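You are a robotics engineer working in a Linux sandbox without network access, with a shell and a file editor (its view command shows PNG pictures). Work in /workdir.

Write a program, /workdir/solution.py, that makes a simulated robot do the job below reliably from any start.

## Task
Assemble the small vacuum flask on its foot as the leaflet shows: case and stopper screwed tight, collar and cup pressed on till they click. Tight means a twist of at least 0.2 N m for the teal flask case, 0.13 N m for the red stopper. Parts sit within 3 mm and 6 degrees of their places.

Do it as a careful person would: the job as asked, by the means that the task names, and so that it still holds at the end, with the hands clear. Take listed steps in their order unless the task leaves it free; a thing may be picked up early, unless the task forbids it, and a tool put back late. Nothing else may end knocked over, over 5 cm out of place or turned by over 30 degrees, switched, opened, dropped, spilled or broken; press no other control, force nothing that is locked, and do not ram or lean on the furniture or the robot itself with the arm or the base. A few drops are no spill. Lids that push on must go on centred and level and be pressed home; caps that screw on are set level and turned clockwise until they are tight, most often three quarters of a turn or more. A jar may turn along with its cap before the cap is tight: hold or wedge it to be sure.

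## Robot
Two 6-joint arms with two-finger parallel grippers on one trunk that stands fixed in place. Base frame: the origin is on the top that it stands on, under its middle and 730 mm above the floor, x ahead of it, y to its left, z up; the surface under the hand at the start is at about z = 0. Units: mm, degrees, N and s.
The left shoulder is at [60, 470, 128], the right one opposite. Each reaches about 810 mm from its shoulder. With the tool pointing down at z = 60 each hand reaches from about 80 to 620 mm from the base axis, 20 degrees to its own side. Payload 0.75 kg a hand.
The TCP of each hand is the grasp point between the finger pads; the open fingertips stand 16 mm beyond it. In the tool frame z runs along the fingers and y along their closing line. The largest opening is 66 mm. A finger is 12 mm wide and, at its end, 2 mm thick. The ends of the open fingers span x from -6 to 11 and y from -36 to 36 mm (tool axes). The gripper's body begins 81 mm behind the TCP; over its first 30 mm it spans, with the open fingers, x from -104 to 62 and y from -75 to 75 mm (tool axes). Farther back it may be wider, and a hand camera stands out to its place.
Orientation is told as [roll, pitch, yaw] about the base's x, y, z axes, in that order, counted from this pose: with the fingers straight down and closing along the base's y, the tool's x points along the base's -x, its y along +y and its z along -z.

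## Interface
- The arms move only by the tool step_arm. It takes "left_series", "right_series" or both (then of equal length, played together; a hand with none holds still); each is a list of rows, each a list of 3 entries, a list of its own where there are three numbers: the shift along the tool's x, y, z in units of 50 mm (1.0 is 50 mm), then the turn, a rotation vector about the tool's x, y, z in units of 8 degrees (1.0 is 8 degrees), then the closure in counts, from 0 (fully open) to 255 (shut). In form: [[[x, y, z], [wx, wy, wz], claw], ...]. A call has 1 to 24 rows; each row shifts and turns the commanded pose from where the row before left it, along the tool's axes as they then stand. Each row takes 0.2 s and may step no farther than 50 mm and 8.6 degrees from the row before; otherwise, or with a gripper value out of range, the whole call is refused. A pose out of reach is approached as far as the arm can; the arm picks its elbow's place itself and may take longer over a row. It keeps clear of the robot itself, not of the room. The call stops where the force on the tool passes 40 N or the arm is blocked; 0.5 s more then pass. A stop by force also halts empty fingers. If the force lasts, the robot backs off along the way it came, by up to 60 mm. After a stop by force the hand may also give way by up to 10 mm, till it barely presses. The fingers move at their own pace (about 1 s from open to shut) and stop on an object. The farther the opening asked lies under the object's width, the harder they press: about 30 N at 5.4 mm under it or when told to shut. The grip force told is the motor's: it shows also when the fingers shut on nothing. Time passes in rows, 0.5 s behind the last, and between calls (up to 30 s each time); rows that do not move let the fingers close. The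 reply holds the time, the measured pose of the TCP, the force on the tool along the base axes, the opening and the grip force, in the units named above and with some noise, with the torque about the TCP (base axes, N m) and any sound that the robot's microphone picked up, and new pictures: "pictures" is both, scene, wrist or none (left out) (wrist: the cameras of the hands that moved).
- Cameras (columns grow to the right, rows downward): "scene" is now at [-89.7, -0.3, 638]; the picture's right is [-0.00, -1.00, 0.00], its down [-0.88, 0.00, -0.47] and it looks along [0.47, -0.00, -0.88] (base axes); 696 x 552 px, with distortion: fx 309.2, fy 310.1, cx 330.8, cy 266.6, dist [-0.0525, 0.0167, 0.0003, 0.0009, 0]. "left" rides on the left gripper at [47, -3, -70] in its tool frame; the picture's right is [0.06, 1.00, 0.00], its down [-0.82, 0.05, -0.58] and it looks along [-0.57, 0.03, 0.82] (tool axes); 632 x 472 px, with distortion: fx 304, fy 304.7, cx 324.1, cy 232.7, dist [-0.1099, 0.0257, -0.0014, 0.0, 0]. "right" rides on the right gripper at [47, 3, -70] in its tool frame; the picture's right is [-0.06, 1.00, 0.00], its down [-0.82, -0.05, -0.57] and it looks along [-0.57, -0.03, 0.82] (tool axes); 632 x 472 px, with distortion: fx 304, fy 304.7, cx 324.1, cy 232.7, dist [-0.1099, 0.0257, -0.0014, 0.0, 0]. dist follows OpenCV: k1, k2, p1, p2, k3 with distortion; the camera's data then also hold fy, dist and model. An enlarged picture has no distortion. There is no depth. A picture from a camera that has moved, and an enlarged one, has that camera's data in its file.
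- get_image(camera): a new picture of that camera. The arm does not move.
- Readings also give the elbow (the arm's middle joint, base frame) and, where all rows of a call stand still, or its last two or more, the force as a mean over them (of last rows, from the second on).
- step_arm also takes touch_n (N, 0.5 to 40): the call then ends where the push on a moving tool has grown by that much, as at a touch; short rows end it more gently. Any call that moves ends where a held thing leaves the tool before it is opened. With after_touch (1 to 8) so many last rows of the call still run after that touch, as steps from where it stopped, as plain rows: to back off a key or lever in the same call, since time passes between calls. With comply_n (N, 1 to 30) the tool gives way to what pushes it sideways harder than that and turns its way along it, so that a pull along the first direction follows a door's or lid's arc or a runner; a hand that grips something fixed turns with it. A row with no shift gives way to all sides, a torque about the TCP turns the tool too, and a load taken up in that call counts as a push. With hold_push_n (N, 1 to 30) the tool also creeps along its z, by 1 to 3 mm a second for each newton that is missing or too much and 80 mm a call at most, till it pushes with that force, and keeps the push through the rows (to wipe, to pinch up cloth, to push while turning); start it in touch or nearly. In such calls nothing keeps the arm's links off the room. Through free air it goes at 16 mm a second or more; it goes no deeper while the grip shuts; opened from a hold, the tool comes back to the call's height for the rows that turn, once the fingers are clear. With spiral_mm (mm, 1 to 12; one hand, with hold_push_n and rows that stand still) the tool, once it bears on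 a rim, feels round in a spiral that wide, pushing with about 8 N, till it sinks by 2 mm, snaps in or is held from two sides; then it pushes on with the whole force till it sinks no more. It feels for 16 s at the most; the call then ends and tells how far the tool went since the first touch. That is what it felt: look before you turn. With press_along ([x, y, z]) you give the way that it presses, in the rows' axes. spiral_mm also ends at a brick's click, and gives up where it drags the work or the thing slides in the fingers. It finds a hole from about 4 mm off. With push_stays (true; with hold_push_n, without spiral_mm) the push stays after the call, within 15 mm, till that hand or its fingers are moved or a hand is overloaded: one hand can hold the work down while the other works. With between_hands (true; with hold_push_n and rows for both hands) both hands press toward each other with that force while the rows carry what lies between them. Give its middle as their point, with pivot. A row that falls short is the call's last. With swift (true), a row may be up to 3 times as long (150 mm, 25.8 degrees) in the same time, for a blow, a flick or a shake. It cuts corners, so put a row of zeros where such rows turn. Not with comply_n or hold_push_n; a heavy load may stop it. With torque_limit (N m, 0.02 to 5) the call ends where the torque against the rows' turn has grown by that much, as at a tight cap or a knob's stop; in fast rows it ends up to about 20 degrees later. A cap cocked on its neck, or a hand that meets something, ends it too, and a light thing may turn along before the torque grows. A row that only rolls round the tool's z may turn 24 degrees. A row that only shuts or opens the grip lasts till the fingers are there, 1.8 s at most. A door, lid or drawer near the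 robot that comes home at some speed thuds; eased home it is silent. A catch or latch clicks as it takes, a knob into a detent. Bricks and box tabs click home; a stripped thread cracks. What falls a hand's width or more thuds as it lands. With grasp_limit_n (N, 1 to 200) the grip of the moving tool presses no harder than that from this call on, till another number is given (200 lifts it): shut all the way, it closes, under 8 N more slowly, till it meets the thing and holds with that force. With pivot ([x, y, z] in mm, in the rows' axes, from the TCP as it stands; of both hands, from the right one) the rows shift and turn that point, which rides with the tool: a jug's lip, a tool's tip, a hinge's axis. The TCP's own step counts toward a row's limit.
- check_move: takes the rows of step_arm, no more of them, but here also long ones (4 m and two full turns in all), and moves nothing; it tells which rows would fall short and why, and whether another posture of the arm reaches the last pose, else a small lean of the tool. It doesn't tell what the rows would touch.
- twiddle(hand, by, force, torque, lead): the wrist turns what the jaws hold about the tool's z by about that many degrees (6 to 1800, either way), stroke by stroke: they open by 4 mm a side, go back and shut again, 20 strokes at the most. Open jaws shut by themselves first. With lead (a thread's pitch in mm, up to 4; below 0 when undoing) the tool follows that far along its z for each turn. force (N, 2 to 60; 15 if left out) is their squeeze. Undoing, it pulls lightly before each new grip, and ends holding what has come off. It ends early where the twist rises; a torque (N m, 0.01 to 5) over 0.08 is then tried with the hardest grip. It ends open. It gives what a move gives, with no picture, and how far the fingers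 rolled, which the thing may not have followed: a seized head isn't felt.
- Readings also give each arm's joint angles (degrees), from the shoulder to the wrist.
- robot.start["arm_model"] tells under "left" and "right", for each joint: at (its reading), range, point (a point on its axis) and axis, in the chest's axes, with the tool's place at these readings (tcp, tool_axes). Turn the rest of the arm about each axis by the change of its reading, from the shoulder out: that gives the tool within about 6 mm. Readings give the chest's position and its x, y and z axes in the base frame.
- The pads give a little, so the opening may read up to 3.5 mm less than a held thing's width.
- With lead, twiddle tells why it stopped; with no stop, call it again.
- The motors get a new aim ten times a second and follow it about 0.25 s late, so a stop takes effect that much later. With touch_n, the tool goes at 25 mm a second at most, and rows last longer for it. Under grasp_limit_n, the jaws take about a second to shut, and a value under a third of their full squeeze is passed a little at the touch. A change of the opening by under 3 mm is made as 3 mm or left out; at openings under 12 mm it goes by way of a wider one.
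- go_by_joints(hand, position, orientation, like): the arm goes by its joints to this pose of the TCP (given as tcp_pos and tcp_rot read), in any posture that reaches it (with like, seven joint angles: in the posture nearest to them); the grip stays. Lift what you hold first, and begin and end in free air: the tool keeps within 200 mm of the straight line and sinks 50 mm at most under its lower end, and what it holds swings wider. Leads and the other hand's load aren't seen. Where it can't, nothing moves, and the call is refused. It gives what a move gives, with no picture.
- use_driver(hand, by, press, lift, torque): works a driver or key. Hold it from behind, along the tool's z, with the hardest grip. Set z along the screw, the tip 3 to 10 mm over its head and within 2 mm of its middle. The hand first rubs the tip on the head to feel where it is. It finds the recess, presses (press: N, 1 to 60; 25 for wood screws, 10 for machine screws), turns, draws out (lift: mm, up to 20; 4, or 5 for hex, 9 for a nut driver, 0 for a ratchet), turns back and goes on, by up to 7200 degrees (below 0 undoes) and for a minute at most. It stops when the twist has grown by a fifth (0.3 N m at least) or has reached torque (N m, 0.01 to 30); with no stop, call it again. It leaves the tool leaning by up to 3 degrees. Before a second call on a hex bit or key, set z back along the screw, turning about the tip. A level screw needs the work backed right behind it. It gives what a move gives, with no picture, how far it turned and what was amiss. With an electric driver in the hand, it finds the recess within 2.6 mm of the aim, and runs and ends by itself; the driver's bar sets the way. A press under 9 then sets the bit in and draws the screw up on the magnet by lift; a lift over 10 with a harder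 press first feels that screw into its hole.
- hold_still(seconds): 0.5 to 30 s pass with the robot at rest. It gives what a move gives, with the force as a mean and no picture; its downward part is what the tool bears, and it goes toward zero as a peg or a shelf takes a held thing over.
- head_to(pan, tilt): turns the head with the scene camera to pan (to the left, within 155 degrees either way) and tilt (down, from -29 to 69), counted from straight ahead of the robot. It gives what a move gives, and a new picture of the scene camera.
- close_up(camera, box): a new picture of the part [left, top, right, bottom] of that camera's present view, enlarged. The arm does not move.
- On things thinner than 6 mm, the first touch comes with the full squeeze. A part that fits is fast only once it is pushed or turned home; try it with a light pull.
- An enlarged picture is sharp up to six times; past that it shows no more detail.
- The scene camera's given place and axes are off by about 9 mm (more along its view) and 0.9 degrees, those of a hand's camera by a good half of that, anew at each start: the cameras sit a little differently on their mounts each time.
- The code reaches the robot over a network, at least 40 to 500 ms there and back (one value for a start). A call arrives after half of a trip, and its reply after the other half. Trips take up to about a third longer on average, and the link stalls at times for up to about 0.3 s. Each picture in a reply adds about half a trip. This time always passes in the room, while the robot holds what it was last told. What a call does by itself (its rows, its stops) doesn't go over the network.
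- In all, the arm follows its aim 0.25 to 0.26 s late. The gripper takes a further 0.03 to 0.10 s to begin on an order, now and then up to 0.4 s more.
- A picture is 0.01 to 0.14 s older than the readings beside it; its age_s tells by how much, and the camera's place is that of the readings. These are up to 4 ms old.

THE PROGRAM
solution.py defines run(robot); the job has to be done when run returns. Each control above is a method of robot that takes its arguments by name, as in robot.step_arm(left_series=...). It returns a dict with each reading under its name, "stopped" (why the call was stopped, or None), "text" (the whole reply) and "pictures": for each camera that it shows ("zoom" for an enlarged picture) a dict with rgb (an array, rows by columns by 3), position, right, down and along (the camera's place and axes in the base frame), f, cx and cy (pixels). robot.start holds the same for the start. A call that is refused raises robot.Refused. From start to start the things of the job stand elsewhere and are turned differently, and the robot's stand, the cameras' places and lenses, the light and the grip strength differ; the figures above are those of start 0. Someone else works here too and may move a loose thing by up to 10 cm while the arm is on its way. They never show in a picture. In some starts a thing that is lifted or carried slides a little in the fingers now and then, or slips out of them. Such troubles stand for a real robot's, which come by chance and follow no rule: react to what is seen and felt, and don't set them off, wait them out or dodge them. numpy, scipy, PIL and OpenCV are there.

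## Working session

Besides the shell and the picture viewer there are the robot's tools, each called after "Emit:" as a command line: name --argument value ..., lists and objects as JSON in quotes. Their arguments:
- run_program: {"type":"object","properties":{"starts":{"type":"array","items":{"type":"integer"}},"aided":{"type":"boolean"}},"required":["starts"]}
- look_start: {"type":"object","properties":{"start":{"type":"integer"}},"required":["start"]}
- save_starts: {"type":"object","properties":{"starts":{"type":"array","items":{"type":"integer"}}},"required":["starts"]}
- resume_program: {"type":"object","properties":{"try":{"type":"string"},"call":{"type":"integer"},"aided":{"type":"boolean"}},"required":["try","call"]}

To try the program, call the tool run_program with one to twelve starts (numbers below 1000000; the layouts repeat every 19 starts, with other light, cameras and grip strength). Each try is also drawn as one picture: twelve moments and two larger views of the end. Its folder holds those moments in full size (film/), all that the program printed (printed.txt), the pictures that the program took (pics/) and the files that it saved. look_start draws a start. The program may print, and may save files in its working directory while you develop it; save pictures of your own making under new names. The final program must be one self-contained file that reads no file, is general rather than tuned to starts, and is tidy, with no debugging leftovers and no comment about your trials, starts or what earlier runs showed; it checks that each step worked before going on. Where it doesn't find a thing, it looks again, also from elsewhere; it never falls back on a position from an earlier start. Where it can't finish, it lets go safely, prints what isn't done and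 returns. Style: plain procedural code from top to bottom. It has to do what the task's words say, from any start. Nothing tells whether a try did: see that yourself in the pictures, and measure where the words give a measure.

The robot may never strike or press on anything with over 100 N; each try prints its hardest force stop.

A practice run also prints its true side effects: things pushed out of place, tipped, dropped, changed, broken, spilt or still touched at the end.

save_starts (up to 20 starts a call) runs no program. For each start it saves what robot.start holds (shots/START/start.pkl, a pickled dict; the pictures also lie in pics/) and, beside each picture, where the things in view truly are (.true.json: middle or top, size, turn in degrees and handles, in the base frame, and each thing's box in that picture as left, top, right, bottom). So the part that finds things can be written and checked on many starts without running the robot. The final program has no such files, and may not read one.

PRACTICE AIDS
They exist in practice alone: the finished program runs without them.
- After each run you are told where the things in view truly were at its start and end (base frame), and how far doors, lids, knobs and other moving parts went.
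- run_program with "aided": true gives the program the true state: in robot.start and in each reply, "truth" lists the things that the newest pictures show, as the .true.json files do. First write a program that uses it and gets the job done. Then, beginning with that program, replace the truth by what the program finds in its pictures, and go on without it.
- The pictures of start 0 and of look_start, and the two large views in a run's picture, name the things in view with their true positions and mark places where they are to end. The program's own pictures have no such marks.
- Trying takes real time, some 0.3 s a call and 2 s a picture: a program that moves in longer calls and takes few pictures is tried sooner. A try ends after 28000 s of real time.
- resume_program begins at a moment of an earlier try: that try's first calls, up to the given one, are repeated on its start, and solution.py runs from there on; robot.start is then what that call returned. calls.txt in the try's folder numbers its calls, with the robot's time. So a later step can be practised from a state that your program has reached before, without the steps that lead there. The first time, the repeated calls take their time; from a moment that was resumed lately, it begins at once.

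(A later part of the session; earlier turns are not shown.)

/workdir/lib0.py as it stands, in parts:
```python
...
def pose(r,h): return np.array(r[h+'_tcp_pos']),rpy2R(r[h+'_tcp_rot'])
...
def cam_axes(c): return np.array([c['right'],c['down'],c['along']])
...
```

View /workdir/runs/008_start7/pics/028_right.png

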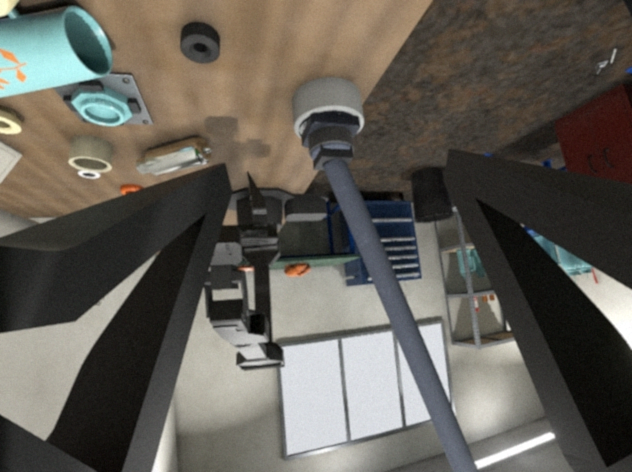

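```bash
cd /workdir; ls -la . dev runs; cat dev/base0.py dev/kin.py dev/vis0.py
```

```text
.:
total 68
drwxr-xr-x  7 agent agent 4096 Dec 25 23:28 .
drwxr-xr-x 22 root  root  4096 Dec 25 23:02 ..
drwxr-xr-x  2 agent agent 4096 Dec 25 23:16 dev
-rw-r--r--  1 agent agent 3595 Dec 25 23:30 fing.py
-rw-r--r--  1 agent agent 6906 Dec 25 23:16 lib0.py
-rw-r--r--  1 agent agent 4645 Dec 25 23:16 meas.py
-rw-r--r--  1 agent agent  719 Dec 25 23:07 mont.py
drwxr-xr-x  2 agent agent 4096 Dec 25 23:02 pics
-rw-r--r--  1 agent agent 3698 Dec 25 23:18 plate.py
drwxr-xr-x 12 agent agent 4096 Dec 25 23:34 runs
drwxr-xr-x 21 agent agent 4096 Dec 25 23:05 shots
-rw-r--r--  1 agent agent 4007 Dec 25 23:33 solution.py
drwxr-xr-x  3 agent agent 4096 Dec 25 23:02 start0
-rw-r--r--  1 agent agent  661 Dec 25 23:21 sysid.py
-rw-r--r--  1 agent agent 2394 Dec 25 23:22 sysid2.py

dev:
total 20
drwxr-xr-x 2 agent agent 4096 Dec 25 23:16 .
drwxr-xr-x 7 agent agent 4096 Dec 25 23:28 ..
-rw-r--r-- 1 agent agent 1459 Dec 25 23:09 base0.py
-rw-r--r-- 1 agent agent 1376 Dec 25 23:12 kin.py
-rw-r--r-- 1 agent agent 4071 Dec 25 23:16 vis0.py

runs:
total 48
drwxr-xr-x 12 agent agent 4096 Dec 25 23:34 .
drwxr-xr-x  7 agent agent 4096 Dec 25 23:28 ..
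drwxr-xr-x  4 agent agent 4096 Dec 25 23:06 002_start0
drwxr-xr-x  4 agent agent 4096 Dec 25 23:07 003_start0
drwxr-xr-x  4 agent agent 4096 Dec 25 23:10 004_start0
drwxr-xr-x  4 agent agent 4096 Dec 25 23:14 005_start15
drwxr-xr-x  4 agent agent 4096 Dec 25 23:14 005_start3
drwxr-xr-x  4 agent agent 4096 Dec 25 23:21 006_start0
drwxr-xr-x  4 agent agent 4096 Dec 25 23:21 006_start16
drwxr-xr-x  4 agent agent 4096 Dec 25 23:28 007_start0
drwxr-xr-x  4 agent agent 4096 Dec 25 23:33 008_start7
drwxr-xr-x  4 agent agent 4096 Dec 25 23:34 009_start7
import numpy as np, pickle, cv2
from scipy.spatial.transform import Rotation as Rot
np.set_printoptions(precision=2,suppress=True,linewidth=160)
R0=np.diag([-1.,1,-1])
def rpy2R(a): return Rot.from_euler('xyz',a,degrees=True).as_matrix()@R0
def R2rpy(R): return Rot.from_matrix(R@R0).as_euler('xyz',degrees=True)
def pose(r,h): return np.array(r[h+'_tcp_pos']),rpy2R(r[h+'_tcp_rot'])
def rows_to(p0,R0_,p1,R1,claw,step=25,astep=6,n=None):
    w=Rot.from_matrix(R0_.T@R1).as_rotvec(degrees=True)
    n=n or int(max(1,np.ceil(np.linalg.norm(p1-p0)/step),np.ceil(np.linalg.norm(w)/astep)))
    rows=[];R=R0_
    for i in range(n):
        rows.append([list(R.T@(p1-p0)/n/50),list(w/n/8),claw]);R=R@Rot.from_rotvec(w/n,degrees=True).as_matrix()
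    return rows
def show(tag,r,h):
    print(tag,r['time_s'],r[h+'_tcp_pos'],r[h+'_tcp_rot'],'F',r[h+'_ft_force'],'T',r[h+'_torque'],'op',r[h+'_opening'],r[h+'_grip_force'],'q',r[h+'_joint angles'],r['stopped'])
def look_pose(target,dist,az,el):
    # camera looks at target from azimuth az (direction of view), elevation el below horizontal; camera on robot side
    R=Rot.from_euler('z',az,degrees=True).as_matrix()@Rot.from_euler('y',-(55-el),degrees=True).as_matrix()@R0
    al=R@np.array([-0.57,0,0.82]);c=np.array(target)-al*dist
    return c-R@np.array([47,0,-70]),R
def proj(p,P):
    d=np.array(P)-p['position']
    return p['cx']+p['f']*d@p['right']/(d@p['along']), p['cy']+p['f']*d@p['down']/(d@p['along'])
SHOULDER={'left':np.array([60.,470,128]),'right':np.array([60.,-470,128])}
MIRROR={'left':-1,'right':1}
LO=np.array([-175,-104,2,-175,-105,-175.]);HI=np.array([175,70,178,175,126,175.])
def turn(axis,deg): return Rot.from_euler(axis,deg,degrees=True).as_matrix()
TOOL=np.array([[0,0,1.],[0,1,0],[-1,0,0]])
def fk(h,q):
    m=MIRROR[h]
    A=turn('z',m*q[0])@turn('y',q[1])
    e=SHOULDER[h]+A@[59.55,0,300]
    B=A@turn('y',q[2]-90)
    w=e+B@[300,0,0]
    C=B@turn('x',m*q[3])@turn('y',q[4])@turn('x',m*q[5])
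    return w+C@[199.8,0,0],C@TOOL
def ik(h,p,R):
    m=MIRROR[h];w=p-199.8*R[:,2]-SHOULDER[h]
    q0=np.degrees(np.arctan2(w[1],w[0]));d=np.linalg.norm(w);L=np.hypot(59.55,300)
    if d>=L+300: return []
    el=np.degrees(np.arctan2(w[2],np.hypot(w[0],w[1])))
    a=np.degrees(np.arccos((L*L+d*d-300**2)/(2*L*d)));b=np.degrees(np.arccos((L*L+300**2-d*d)/(2*L*300)))
    off=np.degrees(np.arctan2(59.55,300))
    q1=90-el-a-off;q2=180-b+off
    M=(turn('z',q0)@turn('y',q1+q2-90)).T@R@TOOL.T
    out=[]
    for s in (1,-1):
        q4=s*np.degrees(np.arccos(np.clip(M[0,0],-1,1)))
        q3=np.degrees(np.arctan2(s*M[1,0],-s*M[2,0]));q5=np.degrees(np.arctan2(s*M[0,1],s*M[0,2]))
        q=np.array([m*q0,q1,q2,m*q3,q4,m*q5])
        if (q>=LO).all() and (q<=HI).all(): out.append(q)
    return out
def joints(r,h): return np.delete(np.array(r[h+'_joint angles']),2)
def cam_axes(c): return np.array([c['right'],c['down'],c['along']])
def project(c,P):
    d=(np.asarray(P,float)-c['position'])@cam_axes(c).T
    x=d[...,:2]/np.maximum(d[...,2:],1e-3)
    if 'dist' in c:
        r2=np.minimum((x*x).sum(-1,keepdims=True),3);x=x*(1+c['dist'][0]*r2+c['dist'][1]*r2*r2)
    return x*[c['f'],c.get('fy',c['f'])]+[c['cx'],c['cy']]
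def hidden(profile,P,eye,margin=0.4):
    a=np.asarray(profile,float);b=np.roll(a,-1,0);d=eye-P;L=np.linalg.norm(d,axis=1)[:,None];d=d/L
    px,py,pz=P.T[:,:,None];dx,dy,dz=d.T[:,:,None]
    flat=np.abs(b[:,1]-a[:,1])<1e-6
    out=np.zeros(len(P),bool)
    with np.errstate(all='ignore'):
        t=(a[flat,1]-pz)/dz;r=np.hypot(px+t*dx,py+t*dy)
        out|=((t>margin)&((r-a[flat,0])*(r-b[flat,0])<0)).any(1)
        a,b=a[~flat],b[~flat];k=(b[:,0]-a[:,0])/(b[:,1]-a[:,1]);r0=a[:,0]+k*(pz-a[:,1])
        A=dx*dx+dy*dy-(k*dz)**2;B=px*dx+py*dy-r0*k*dz;C=px*px+py*py-r0*r0;D=np.sqrt(B*B-A*C)
        for t in((-B-D)/A,(-B+D)/A):
            z=pz+t*dz;out|=((t>margin)&(t<L)&((z-a[:,1])*(z-b[:,1])<0)).any(1)
    return out
def outline(profile,eye,gap=2.0):
    """returns points, tangents, and (vertex index, next weight, phi)"""
    a=np.asarray(profile,float);b=np.roll(a,-1,0);t=b-a;ln=np.linalg.norm(t,axis=1);t=t/ln[:,None]
    n=np.c_[t[:,1],-t[:,0]];rho=np.hypot(eye[0],eye[1]);ph0=np.arctan2(eye[1],eye[0])
    P=[];T=[];N=[];I=[]
    for i,(r,z) in enumerate(a):
        if r>0.5:
            ph=np.linspace(0,2*np.pi,max(12,int(2*np.pi*r/gap)),endpoint=False)
            f0,f1=[m[0]*(rho*np.cos(ph-ph0)-r)+m[1]*(eye[2]-z)>0 for m in(n[i-1],n[i])]
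            ph=ph[(f0!=f1)|(f0&(n[i-1]@n[i]<0.88))];c,s=np.cos(ph),np.sin(ph);m=n[i-1]+n[i];m=m/np.linalg.norm(m)
            P.append(np.c_[r*c,r*s,z+0*c]);T.append(np.c_[-s,c,0*c]);N.append(np.c_[m[0]*c,m[0]*s,m[1]+0*c]);I.append(np.c_[i+0*c,0*c,ph])
        if n[i,0]>0.05 and rho>1e-6:
            cs=(r-n[i,1]*(eye[2]-z)/n[i,0])/rho
            if abs(cs)<1:
                k=max(1,int(ln[i]/gap*1.5));u=(np.arange(k)+.5)/k;rz=a[i]+u[:,None]*(b[i]-a[i])
                for ph in(ph0+np.arccos(cs),ph0-np.arccos(cs)):
                    c,s=np.cos(ph),np.sin(ph)
                    P.append(np.c_[rz[:,0]*c,rz[:,0]*s,rz[:,1]]);T.append(np.tile([t[i,0]*c,t[i,0]*s,t[i,1]],(k,1)));N.append(np.tile([n[i,0]*c,n[i,0]*s,n[i,1]],(k,1)));I.append(np.c_[i+0*u,u,ph+0*u])
    P,T,N,I=map(np.vstack,(P,T,N,I))
    ok=~hidden(profile,P+0.15*N,eye,0.01)
    return P[ok],T[ok],I[ok]
def prep(c,sigma=1.0):
    im=np.sqrt(c['rgb'].astype(np.float32)+8)*16
    return cv2.GaussianBlur(im,(0,0),sigma)
def search(im,uv,nrm,w):
    s=np.arange(-w-2,w+3,dtype=np.float32);tg=nrm[:,::-1]*[1,-1]
    prof=0
    for o in(-3,-1.5,0,1.5,3):
        q=(uv+o*tg)[:,None]+s[None,:,None]*nrm[:,None]
        prof=prof+cv2.remap(im,q[...,0].astype(np.float32),q[...,1].astype(np.float32),cv2.INTER_LINEAR,borderMode=cv2.BORDER_REPLICATE)/5
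    g=np.linalg.norm(prof[:,2:]-prof[:,:-2],axis=2)/2
    mid=g[:,1:-1];peak=(mid>=g[:,:-2])&(mid>g[:,2:])
    sc=np.where(peak,np.minimum(mid,6)*np.exp(-(s[2:-2]/w)**2),0);j=sc.argmax(1);i=np.arange(len(uv))
    l,m,r=g[i,j],g[i,j+1],g[i,j+2]
    return s[2:-2][j]+np.clip(0.5*(l-r)/(l-2*m+r-1e-9),-.5,.5),np.where(sc[i,j]>0,m,0)
def edge_map(im):
    gx=cv2.Sobel(im,cv2.CV_32F,1,0,ksize=3)/8;gy=cv2.Sobel(im,cv2.CV_32F,0,1,ksize=3)/8
    a=(gx*gx-gy*gy).sum(2);b=(2*gx*gy).sum(2);m=np.hypot(a,b)+1e-6;w=m/(m+9)
    return a/m*w,b/m*w
def best_shift(im,uv,nrm,reach,blur=2):
    A,B=[cv2.GaussianBlur(x,(0,0),blur) for x in edge_map(im)]
    A,B=[np.pad(x,reach) for x in(A,B)];H,W=im.shape[:2];S=np.zeros((2*reach+1,)*2,np.float32)
    for (u,v),(a,b) in zip(np.round(uv).astype(int),nrm):
        if 0<=u<W and 0<=v<H: S+=(a*a-b*b)*A[v:v+2*reach+1,u:u+2*reach+1]+2*a*b*B[v:v+2*reach+1,u:u+2*reach+1]
    j,i=np.unravel_index(S.argmax(),S.shape);return np.array([i,j])-reach,S.max()/len(uv)
def img_edges(c,P,T):
    uv=project(c,P);t=project(c,P+0.1*T)-uv;t/=np.linalg.norm(t,axis=1)[:,None]+1e-12
    return uv,t[:,::-1]*[1,-1]
```

```bash
cd /workdir; cat plate.py; echo ------; cat meas.py; echo ------; cat sysid2.py; echo -----; cat fing.py; echo ----; cat mont.py
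```

```text
from meas import *
def prism(poly,z0,z1): return (np.array(poly,float),z0,z1)
def box(x0,x1,y0,y1): return [(x0,y0),(x1,y0),(x1,y1),(x0,y1)]
def solids(v):
    a,b,zo,ro,ci,co,cl,cz,zp=v[:9]
    oc=[(ro/np.cos(np.pi/8)*np.cos(t),ro/np.cos(np.pi/8)*np.sin(t)) for t in np.pi/8+np.arange(8)*np.pi/4]
    return [prism(box(-a,a,-b,b),0,zp),prism(oc,zp,zo),prism(box(ci,co,-cl,cl),zp,cz),prism(box(-co,-ci,-cl,cl),zp,cz),prism(box(-cl,cl,ci,co),zp,cz),prism(box(-cl,cl,-co,-ci),zp,cz)]
def pts(v,K=8):
    P=[];T=[];ID=[]
    for j,(poly,z0,z1) in enumerate(solids(v)):
        for p,q in zip(poly,np.roll(poly,-1,0)):
            k=K*(4 if j==0 else 1);u=(np.arange(k)+1)/(k+1);xy=p+u[:,None]*(q-p)
            P.append(np.c_[xy,z1+0*u]);T.append(np.tile(np.r_[q-p,0]/np.linalg.norm(q-p),(k,1)))
    ph=np.linspace(0,2*np.pi,60,endpoint=False)
    for r,z in((v[9],v[10]),(v[11],v[10]),(v[12],v[13])):
        P.append(np.c_[r*np.cos(ph),r*np.sin(ph),z+0*ph]);T.append(np.c_[-np.sin(ph),np.cos(ph),0*ph])
    return np.vstack(P),np.vstack(T)
def vis(v,P,eye):
    ok=~hidden([(v[12],v[2]),(v[9],v[2]),(v[9],v[10]),(v[11],v[10]),(v[12],v[13])],P+[0,0,.2],eye,.01)
    d=eye-P;d/=np.linalg.norm(d,axis=1)[:,None]
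    for t in np.arange(.7,40,1.):
        Q=P+t*d
        for poly,z0,z1 in solids(v)[1:]:
            e=np.roll(poly,-1,0)-poly;w=Q[:,None,:2]-poly
            ok&=~((e[:,0]*w[...,1]-e[:,1]*w[...,0]>0).all(1)&(Q[:,2]<z1))
    return ok
V0=np.array([52,60,16,33,33.5,46,13,15,5,26,26,22.8,21.5,24.6])
def fitplate(views,v0,free=True,its=(20,14,10,8,6,4,3,3),X=None):
    ims=[prep(c) for c,p in views];v=v0.copy()
    if X is None:
      X=[]
      for (c,p),im in zip(views,ims):
        best=None
        for dd in(-10,0,10):
          for ro in(-3,0,3):
            x=np.r_[c['along']*dd,c['along']*ro];cc=movecam(c,x);P,T=pts(v,4);ok=vis(v,P,cc['position']-p);uv,nr=img_edges(cc,P[ok]+p,T[ok]);sh,sc=best_shift(im,uv,nr,int(c['f']*.1))
            if best is None or sc>best[0]: best=(sc,sh,x)
        sc,sh,x0=best;u0=project(movecam(c,x0),p)+sh
        w=least_squares(lambda w:project(movecam(c,x0+np.r_[0,0,0,w[0]*c['right']+w[1]*c['down']]),p)-u0,[0,0]).x
        X.append(x0+np.r_[0,0,0,w[0]*c['right']+w[1]*c['down']])
    X=np.array(X);nf=len(v) if free else 0
    sig=np.array([5,5,2,.001,2,3,2,2,.001,1,1,1,1,1])
    for w in its:
        obs=[]
        for (c,p),x,im in zip(views,X,ims):
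            cc=movecam(c,x);P,T=pts(v);ok=vis(v,P,cc['position']-p);uv,nr=img_edges(cc,P+p,T);o,g=search(im,uv,nr,w)
            ok&=(g>1.5)&(uv>4).all(1)&(uv<[im.shape[1]-4,im.shape[0]-4]).all(1);obs.append((ok,nr[ok],(uv+o[:,None]*nr)[ok]))
        def res(u):
            vv=u[:nf] if free else v;P=pts(vv)[0];out=[(vv-v0)/sig]
            for (c,p),x,(ok,nr,q) in zip(views,u[nf:].reshape(-1,6),obs): out+=[((project(movecam(c,x),P[ok]+p)-q)*nr).sum(1),x/[10,10,10,4,4,4]]
            return np.concatenate(out)
        s=least_squares(res,np.r_[v[:nf],X.ravel()],loss='cauchy',f_scale=w/4,max_nfev=12);X=s.x[nf:].reshape(-1,6)
        if free:v=s.x[:nf]
    return v,X,np.median(abs(s.fun))
if __name__=='__main__':
    L=pickle.load(open('runs/005_start3/log.pkl','rb'))+pickle.load(open('runs/005_start15/log.pkl','rb'))
    views=[(z,np.array([300,30,0.])) for m,h,el,r,z,t in L if m=='foot']
    v,X,m=fitplate(views,V0);v,X,m=fitplate(views,v,X=X);print(v,m);print(X);out=[]
    for (c,p),x in zip(views,X):
        cc=movecam(c,x);P,T=pts(v);ok=vis(v,P,cc['position']-p);im=c['rgb'].copy()
        for u in project(cc,P[ok]+p): cv2.circle(im,tuple(np.round(u).astype(int)),1,(0,255,0),-1)
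        out.append(Image.fromarray(im[::-1,::-1]))
    mont(out[:3],'/tmp/a.png',3,1)
------
from lib0 import *
from scipy.optimize import least_squares
from PIL import Image
from mont import mont
import sys
PROF=dict(
cushion=[(6.5,0),(20,0),(20,18),(19,19),(11,19),(6.5,15)],
ring=[(21,0),(25.5,0),(25.5,9),(23,13),(15.5,13),(15.5,5.5)],
seal=[(15.5,0),(19,0),(19,10),(18,11),(11.2,11),(11.2,8),(15.5,8)],
collar=[(11.5,0),(17,0),(17,11),(22,11),(24.5,21),(13.5,21),(11.5,19)],
stopper=[(0,0),(11,0),(11,13),(18.5,13),(18.5,28),(17,29),(0,29)],
cup=[(27,0),(29.5,0),(29.5,44),(24,58),(0,58),(0,55),(22,55),(27,44)],
foot=[(0,16),(26,16),(26,25),(25,26),(22.5,26),(21,24.5),(21,16.5),(0,16.5)],
case=[(27,0),(29.5,0),(29.5,148),(26.5,148),(26.5,159),(22,161),(22,176),(18,176),(18,160),(24,150),(27,146)],
liner=[(0,0),(2,0),(4,6),(4,15),(15,15),(21,17.5),(23.5,24),(23.5,118),(21,125),(14,130),(14,151),(11,151),(11,130),(0,130)])
def objpose(n,t):
    c=np.array(t['centre'],float)
    if t['tilt']==0: return np.array([c[0],c[1],0]),np.eye(3)
    y=t['yaw'];ax=turn('z',y)@np.array([0,-1.,0]);R=np.c_[np.cross([0,0,1],ax),[0,0,1],ax];R[:,0]=np.cross(R[:,1],R[:,2])
    c[2]=23.5 if n=='liner' else 29.5
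    if n=='case': c[:2]+=10*(turn('z',y)@[1,0,0])[:2]
    return c-ax*(75.5 if n=='liner' else 88),R
def movecam(c,x):
    R=Rot.from_rotvec(x[3:],degrees=True).as_matrix();d=dict(c);d['position']=c['position']+x[:3]
    for k in('right','down','along'):d[k]=R@c[k]
    return d
def run(n,views,free,prof=None):
    prof=np.array(prof or PROF[n],float);X=[];ims=[]
    for c,(p,R) in views:
        im=prep(c);ims.append(im);best=None
        for dd in(-16,-8,0,8,16):
          for ro in((-5,-2.5,0,2.5,5) if n in('liner','case') else (0,)):
            x=np.r_[c['along']*dd,c['along']*ro];cc=movecam(c,x)
            P,T,I=outline(prof,R.T@(cc['position']-p),3);uv,nr=img_edges(cc,P@R.T+p,T@R.T)
            sh,sc=best_shift(im,uv,nr,130)
            if best is None or sc>best[0]: best=(sc,x+np.r_[0,0,0,np.degrees((sh[1]*c['right']-sh[0]*c['down'])/c['f'])*.8],sh,dd,x)
        sc,x,sh,dd,x0=best
        u0=project(movecam(c,x0),p)+sh
        w=least_squares(lambda w:project(movecam(c,x0+np.r_[0,0,0,w[0]*c['right']+w[1]*c['down']]),p)-u0,[0,0]).x
        X.append(x0+np.r_[0,0,0,w[0]*c['right']+w[1]*c['down']])
    X=np.array(X);p0=prof.copy();d=np.zeros(len(free))
    def mk(d):
        pr=p0.copy()
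        for v,f in zip(d,free):
            for i in f[1:]: pr[i,'rz'.index(f[0])]+=v
        return pr
    for it,w in enumerate((12,8,8,6,6,4,4,3,3,3)):
        obs=[];prof=mk(d)
        for (c,(p,R)),x,im in zip(views,X,ims):
            cc=movecam(c,x);P,T,I=outline(prof,R.T@(cc['position']-p),2);uv,nr=img_edges(cc,P@R.T+p,T@R.T)
            o,g=search(im,uv,nr,w);ok=(g>1.5)&(uv>4).all(1)&(uv<[im.shape[1]-4,im.shape[0]-4]).all(1)
            obs.append((I[ok],nr[ok],(uv+o[:,None]*nr)[ok]))
        def res(v):
            pr=mk(v[:len(d)]);out=[v[:len(d)]*(0.3 if it>1 else 10)]
            for (c,(p,R)),x,(I,nr,q) in zip(views,v[len(d):].reshape(-1,6),obs):
                i=I[:,0].astype(int);rz=pr[i]+I[:,1:2]*(pr[(i+1)%len(pr)]-pr[i])
                P=np.c_[rz[:,0]*np.cos(I[:,2]),rz[:,0]*np.sin(I[:,2]),rz[:,1]]
                out+=[((project(movecam(c,x),P@R.T+p)-q)*nr).sum(1),x/[10,10,10,4,4,4]]
            return np.concatenate(out)
        s=least_squares(res,np.r_[d,X.ravel()],loss='cauchy',f_scale=w/4,max_nfev=15);d=s.x[:len(d)];X=s.x[len(d):].reshape(-1,6)
    prof=mk(d);print(n,[tuple(np.round(v,2).tolist()) for v in prof],'med',np.median(abs(s.fun)));out=[]
    for (c,(p,R)),x in zip(views,X):
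        cc=movecam(c,x);P,T,I=outline(prof,R.T@(cc['position']-p),2);uv=project(cc,P@R.T+p);im=c['rgb'].copy()
        for u in uv: cv2.circle(im,tuple(np.round(u).astype(int)),1,(0,255,0),-1)
        out.append(Image.fromarray(im[::-1,::-1]))
    print(X)
    return out
if __name__=='__main__':
    L=pickle.load(open('runs/005_start3/log.pkl','rb'))+pickle.load(open('runs/005_start15/log.pkl','rb'))
    FREE=dict(cushion=[('z',2),('r',3),('r',4),('r',5,0),('z',5),('z',3,4)],ring=[('z',2),('r',3),('r',4,5),('z',5),('z',3,4)],seal=[('z',2),('r',3),('r',4,5),('z',5,6),('r',0,6),('z',3,4)],
      collar=[('r',1,2),('z',2,3),('r',3),('r',5),('r',6,0),('z',6),('z',4,5)],stopper=[('r',1,2),('z',2,3),('r',5),('z',4),('z',5,6)],cup=[('z',2),('r',3),('z',3,4)],foot=[('z',2),('r',3),('r',4),('r',5,6),('z',5),('z',6,7)],
      case=[('z',2,3),('r',3,4),('z',4),('z',5),('r',5,6),('z',6,7)])
    out=[]
    for n in sys.argv[1:]:
        V=[(z,objpose(n,t)) for m,h,el,r,z,t in L if m==n and not r['stopped']]
        o=run(n,V,FREE[n]);out+=[o[0],o[-2],o[-1]]
    mont(out,'/tmp/a.png',3,1)
------
from plate import *
V=np.array([50,55,17.3,33,33.2,44,12,14.2,5,24.95,26.6,21.85,20.6,25.3])
def grav(h,q):
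    # gravity lever arms about each joint (normalised)
    def U(q):
        m=MIRROR[h];A=turn('z',m*q[0])@turn('y',q[1]);e=A@[59.55,0,300];B=A@turn('y',q[2]-90);w=e+B@[300,0,0];C=B@turn('x',m*q[3])@turn('y',q[4])@turn('x',m*q[5])
        return np.array([e[2],(w-e)[2],(C@[199.8,0,0])[2],(C@[0,0,100.])[2]])
    return np.array([-(U(q+0.01*np.eye(6)[j])-U(q))/np.radians(0.01) for j in range(6)])/300
def pred(h,q,z,x,mode):
    p,R=fk(h,q);cp=R.T@(z['position']-p);cR=R.T@cam_axes(z).T
    G=grav(h,q);dq=x[:6].copy()
    if mode>=1: dq+=x[12:18]*(G@[1.5,1.2,0.5,0.1])
    if mode>=2: dq+=x[18:24]*np.sin(np.radians(q))+x[24:30]*np.cos(np.radians(q))
    p,R=fk(h,q+dq);return p+R@(cp+x[6:9]),R@Rot.from_rotvec(x[9:12],degrees=True).as_matrix()@cR
for d in sys.argv[1:]:
    L=pickle.load(open(f'runs/{d}/fit.pkl','rb'));RAW=pickle.load(open(f'runs/{d}/log.pkl','rb'))
    Q=[]
    for tag,h,qc,q,p,R,z,c,m,f,t in L: Q.append(min(ik(h,p,R),key=lambda a:abs(a-q).sum()))
    for rnd in range(2):
      for mode in (0,1,2) if rnd else (1,):
        def res(x,idx):
            o=[]
            for i in idx:
                tag,h,qc,q,p,R,z,c,m,f,t=L[i];a,B=pred(h,Q[i],z,x,mode);F=RAW[i][5]
                w=Rot.from_matrix(cam_axes(c).T@B.T).as_rotvec(degrees=True)
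                e=cam_axes(c).T@B.T@(F-a)-(F-c['position'])
                o.append(np.r_[e/0.3,w/0.1])
            return np.array(o)
        idx=[i for i,l in enumerate(L) if l[8]<.36 and (l[0][0]=='pose' or l[0][2]<2)]
        s=least_squares(lambda x:np.r_[res(x,idx).ravel(),x/np.r_[[2]*6,[4]*3,[.5]*3,[2]*6,[1]*12]],np.zeros(30),loss='soft_l1');x=s.x
        r=res(x,idx)*([.3]*3+[.1]*3)
        print(d,'mode',mode,len(idx),'rms',np.sqrt((r**2).mean(0)),'\n  off',x[:6],'mount',x[6:12],'flex',x[12:18],'sc',x[18:])
      if rnd==0:
        for i,l in enumerate(L):
            if l[0][0]=='back' and l[0][2]>=2: continue
            tag,h,qc,q,p,R,z,c,m,f,t=l;a,B=pred(h,Q[i],z,x,1);F=RAW[i][5]
            X=np.r_[a-z['position'],Rot.from_matrix(B@cam_axes(z)).as_rotvec(degrees=True)]
            v,X,m=fitplate([(RAW[i][4],np.array([F[0],F[1],0.]))],V,False,its=(12,8,5,3,3),X=[X])
            L[i]=(tag,h,qc,q,p,R,z,movecam(z,X[0]),m,f,t)
        pickle.dump(L,open(f'runs/{d}/fit.pkl','wb'))
    mode=1
-----
from meas import *
from itertools import product
log,fr=pickle.load(open('runs/007_start0/log.pkl','rb'))
def toolcam(r,h,z,x):
    p,R=pose(r,h);c=dict(z);c['position']=R.T@(z['position']-p)
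    for k in('right','down','along'):c[k]=R.T@z[k]
    return movecam(c,x)
X0=np.array([4.3,-2.9,4,-.5,-.05,.08])
c=toolcam(log[0][2],'left',log[0][3],X0)
def back(u,y):
    d=cam_axes(c).T@[(u[0]-c['cx'])/c['f'],(u[1]-c['cy'])/c['f'],1];P=c['position']+d*(-33-y-c['position'][1])/d[1];return np.array([P[0],y,P[2]])
v=np.r_[back((139,159),0),back((147,208),0),back((87,370),1.8),back((133,158),1.2),back((40,197),6)];print(v.reshape(5,3))
def fpts(v,o):
    A,B,C,E,D=v.reshape(5,3);P=[];T=[]
    for s in(-1,1):
        for a,b,k in((A,B,14),(B,C,24),(E,D,24)):
            u=(np.arange(k)+1.5)/(k+2);q=(a+u[:,None]*(b-a)+[0,o/2,0])*[1,s,1];P.append(q);T.append(np.tile((b-a)*[1,s,1]/np.linalg.norm(b-a),(k,1)))
    return np.vstack(P),np.vstack(T)
V=[(h,r[h+'_opening'],r,z) for h,cl,r,z in log[:10] if cl<255];ims=[prep(x[3]) for x in V];xr=np.zeros(6);v0=v.copy();xl=X0.copy()
def sc0(v):
    return sum((lambda of,g:(np.minimum(g,8)*np.exp(-of**2/16)).sum())(*search(im,*img_edges(toolcam(r,h,z,X0),*fpts(v,o)),6)) for (h,o,r,z),im in zip(V[:3],ims))
for i,u,rng in((2,(87,370),np.arange(0,5,.3)),(4,(40,197),np.arange(2,14,.3))):
    def mk(y): w=v.copy();w[3*i:3*i+3]=back(u,y);return w
    v=max(map(mk,rng),key=sc0)
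v0=v.copy();print(v.reshape(5,3))
for rnd in range(2):
  for w in(8,6,4,3,3):
    obs=[]
    for (h,o,r,z),im in zip(V,ims):
        cc=toolcam(r,h,z,xl if h=='left' else xr);uv,nr=img_edges(cc,*fpts(v,o));of,g=search(im,uv,nr,w);ok=(g>5)&(uv>4).all(1)&(uv<[628,468]).all(1)&(h=='left' or rnd>0);obs.append((ok,nr[ok],(uv+of[:,None]*nr)[ok]))
    def res(u):
        out=[(u[:15]-v0)*.1,u[15:21]/[4,4,4,.5,.5,.5],(u[21:]-X0)/[.1,.5,.1,.1,.1,.1]]
        for (h,o,r,z),(ok,nr,q) in zip(V,obs): uv,nr=img_edges(toolcam(r,h,z,u[21:] if h=='left' else u[15:21]),*fpts(u[:15],o));out.append(((uv[ok]-q)*nr[ok]).sum(1))
        return np.concatenate(out)
    s=least_squares(res,np.r_[v,xr,xl],loss='soft_l1',f_scale=w/4);v=s.x[:15];xr=s.x[15:21];xl=s.x[21:]
  print(v.reshape(5,3),xr,xl,np.median(abs(s.fun)))
  if rnd==0:
    h,o,r,z=V[4]
    def sc(t):
        uv,nr=img_edges(toolcam(r,h,z,np.r_[t,0,0,0]),*fpts(v,o));of,g=search(ims[4],uv,nr,6);return (np.minimum(g,6)*np.exp(-of**2/16)).sum()
    xr[:3]=max(product(np.arange(-9,9,1.5),repeat=3),key=sc)
M=[]
for i in range(19):
    s=pickle.load(open(f'shots/{i}/start.pkl','rb'))
    for h in('left','right'):
        z=s['pictures'][h];im=prep(z,.7);P,T=fpts(v,66)
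        def sc(t):
            uv,nr=img_edges(toolcam(s,h,z,np.r_[0,0,t,0,0,0]),P,T);return best_shift(im,uv,nr,45,1)
        t=max(range(-10,11,2),key=lambda t:sc(t)[1]);sh=sc(t)[0];c0=toolcam(s,h,z,np.zeros(6))
        x=np.r_[[0,0,t]-(sh[0]*c0['right']+sh[1]*c0['down'])*.29,0,0,0]
        for w in(8,5,3,3):
            uv,nr=img_edges(toolcam(s,h,z,x),P,T);of,g=search(im,uv,nr,w);q=uv+of[:,None]*nr;ok=g>3
            f=least_squares(lambda x:np.r_[((project(toolcam(s,h,z,x),P)-q)*nr).sum(1)[ok],x[3:]*2],x,loss='cauchy',f_scale=w/4);x=f.x
        M.append(np.r_[x,np.median(abs(f.fun))])
M=np.array(M);ok=M[:,6]<.3;print(ok.sum(),'mean',M[ok].mean(0),'sd',M[ok].std(0),abs(M[ok]).max(0))
out=[]
for h,o,r,z in (V[0],V[2],V[5]):
    im=z['rgb'].copy()
    for u in project(toolcam(r,h,z,xl if h=='left' else xr),fpts(v,o)[0]): cv2.circle(im,tuple(np.round(u).astype(int)),1,(255,0,0),-1)
    out.append(Image.fromarray(im))
mont(out,'/tmp/a.png',3,1)
----
import sys
from PIL import Image, ImageDraw
def mont(files,out,cols=3,scale=1.0,label=True):
    ims=[Image.open(f).convert('RGB') if isinstance(f,str) else f for f in files]
    w=int(max(i.width for i in ims)*scale);h=int(max(i.height for i in ims)*scale)
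    W=Image.new('RGB',(w*min(cols,len(ims)),h*((len(ims)+cols-1)//cols)))
    for k,im in enumerate(ims):
        im=im.resize((int(im.width*scale),int(im.height*scale)),Image.LANCZOS)
        if label and isinstance(files[k],str): ImageDraw.Draw(im).text((3,3),files[k].split('/')[-1],fill=(255,0,255))
        W.paste(im,((k%cols)*w,(k//cols)*h))
    W.save(out)
if __name__=='__main__':
    mont(sys.argv[4:],sys.argv[1],int(sys.argv[2]),float(sys.argv[3]))
```

View /workdir/start0/pics/000_scene.png

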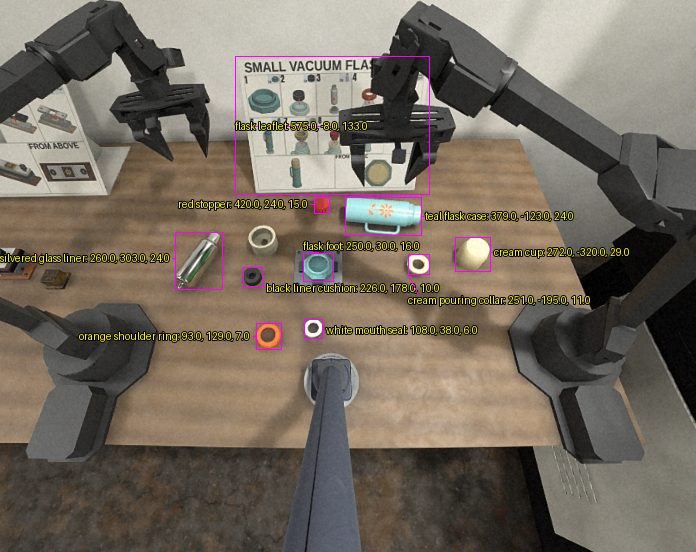

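```bash
cd /workdir; cat > /tmp/t1.py <<'E'
import sys; sys.path.insert(0,'/workdir')
from lib0 import *
np.set_printoptions(precision=3,suppress=True,linewidth=160)
M=[]
for i in range(19):
    s=pickle.load(open(f'shots/{i}/start.pkl','rb'))
    for h in('left',):
        z=s['pictures'][h];p,R=pose(s,h);M.append(np.r_[R.T@(z['position']-p),Rot.from_matrix(R.T@cam_axes(z).T).as_rotvec(degrees=True),z['f'],z['fy'],z['cx'],z['cy'],z['dist'][:4]])
print(np.array(M)[:6]);print(np.array(M).std(0))
print({k:(v if k!='rgb' else v.shape) for k,v in z.items()})
print(s.keys())
RAW=pickle.load(open('runs/006_start0/log.pkl','rb'))
print(len(RAW),[type(x) for x in RAW[0]])
M=[]
for tag,h,qc,r,z,F in [x[:6] for x in RAW]:
    p,R=pose(r,h);M.append(np.r_[R.T@(z['position']-p),Rot.from_matrix(R.T@cam_axes(z).T).as_rotvec(degrees=True)])
print(np.array(M).mean(0),np.array(M).std(0))
E
python3 /tmp/t1.py; python3 mont.py /tmp/a.png 5 0.56 $(for i in $(seq 0 18); do ls shots/$i/pics/*scene.png; done); cat runs/007_start0/printed.txt | tail -60 | cut -c1-200
```

```text
[[ 47.026  -3.238 -69.129 -28.051 -26.435  83.666 304.    304.7   324.1   232.7    -0.11    0.026  -0.001   0.   ]
 [ 47.578  -2.538 -69.106 -28.043 -26.411  83.502 304.    304.7   324.1   232.7    -0.11    0.026  -0.001   0.   ]
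 [ 47.305  -2.659 -69.1   -28.244 -26.518  83.608 304.    304.7   324.1   232.7    -0.11    0.026  -0.001   0.   ]
 [ 47.18   -2.675 -69.498 -28.062 -26.321  83.592 304.    304.7   324.1   232.7    -0.11    0.026  -0.001   0.   ]
 [ 47.283  -3.157 -69.015 -28.023 -26.336  83.596 304.    304.7   324.1   232.7    -0.11    0.026  -0.001   0.   ]
 [ 47.076  -2.738 -69.012 -28.074 -26.504  83.669 304.    304.7   324.1   232.7    -0.11    0.026  -0.001   0.   ]]
[0.241 0.234 0.18  0.074 0.077 0.057 0.    0.    0.    0.    0.    0.    0.    0.   ]
{'position': array([325.5, 188.2, 286.7]), 'right': array([-0.057,  0.998,  0.007]), 'down': array([0.822, 0.043, 0.568]), 'along': array([ 0.567,  0.038, -0.823]), 'f': 304.0, 'cx': 324.1, 'cy': 232.7, 'fy': 304.7, 'dist': array([-0.11 ,  0.026, -0.001,  0.   ,  0.   ]), 'model': 'radial', 'age_s': 0.035, 'rgb': (472, 632, 3)}
dict_keys(['stopped', 'text', 'time_s', 'left_tcp_pos', 'left_tcp_rot', 'left_ft_force', 'left_torque', 'left_opening', 'left_grip_force', 'left_joint angles', 'left_elbow', 'right_tcp_pos', 'right_tcp_rot', 'right_ft_force', 'right_torque', 'right_opening', 'right_grip_force', 'right_joint angles', 'right_elbow', 'chest position', 'chest axes', 'head pan, tilt', 'pictures', 'arm_model'])
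39 [<class 'tuple'>, <class 'str'>, <class 'numpy.ndarray'>, <class 'dict'>, <class 'dict'>, <class 'numpy.ndarray'>]
[ 47.19   -2.898 -69.4   -28.079 -26.502  83.606] [0.211 0.198 0.147 0.039 0.045 0.033]
0 66.0 0.1
100 40.1 0.0
200 13.9 0.1
255 0.0 23.4
0 66.0 0.0
0 66.0 0.0
100 40.1 0.1
200 13.9 0.1
255 0.0 23.2
0 65.6 0.0
solution.py:79: UserWarning: Gimbal lock detected. Setting third angle to zero since it is not possible to uniquely determine all angles.
  q=ik(h,p,R)[0];r=goq(h,q)
```

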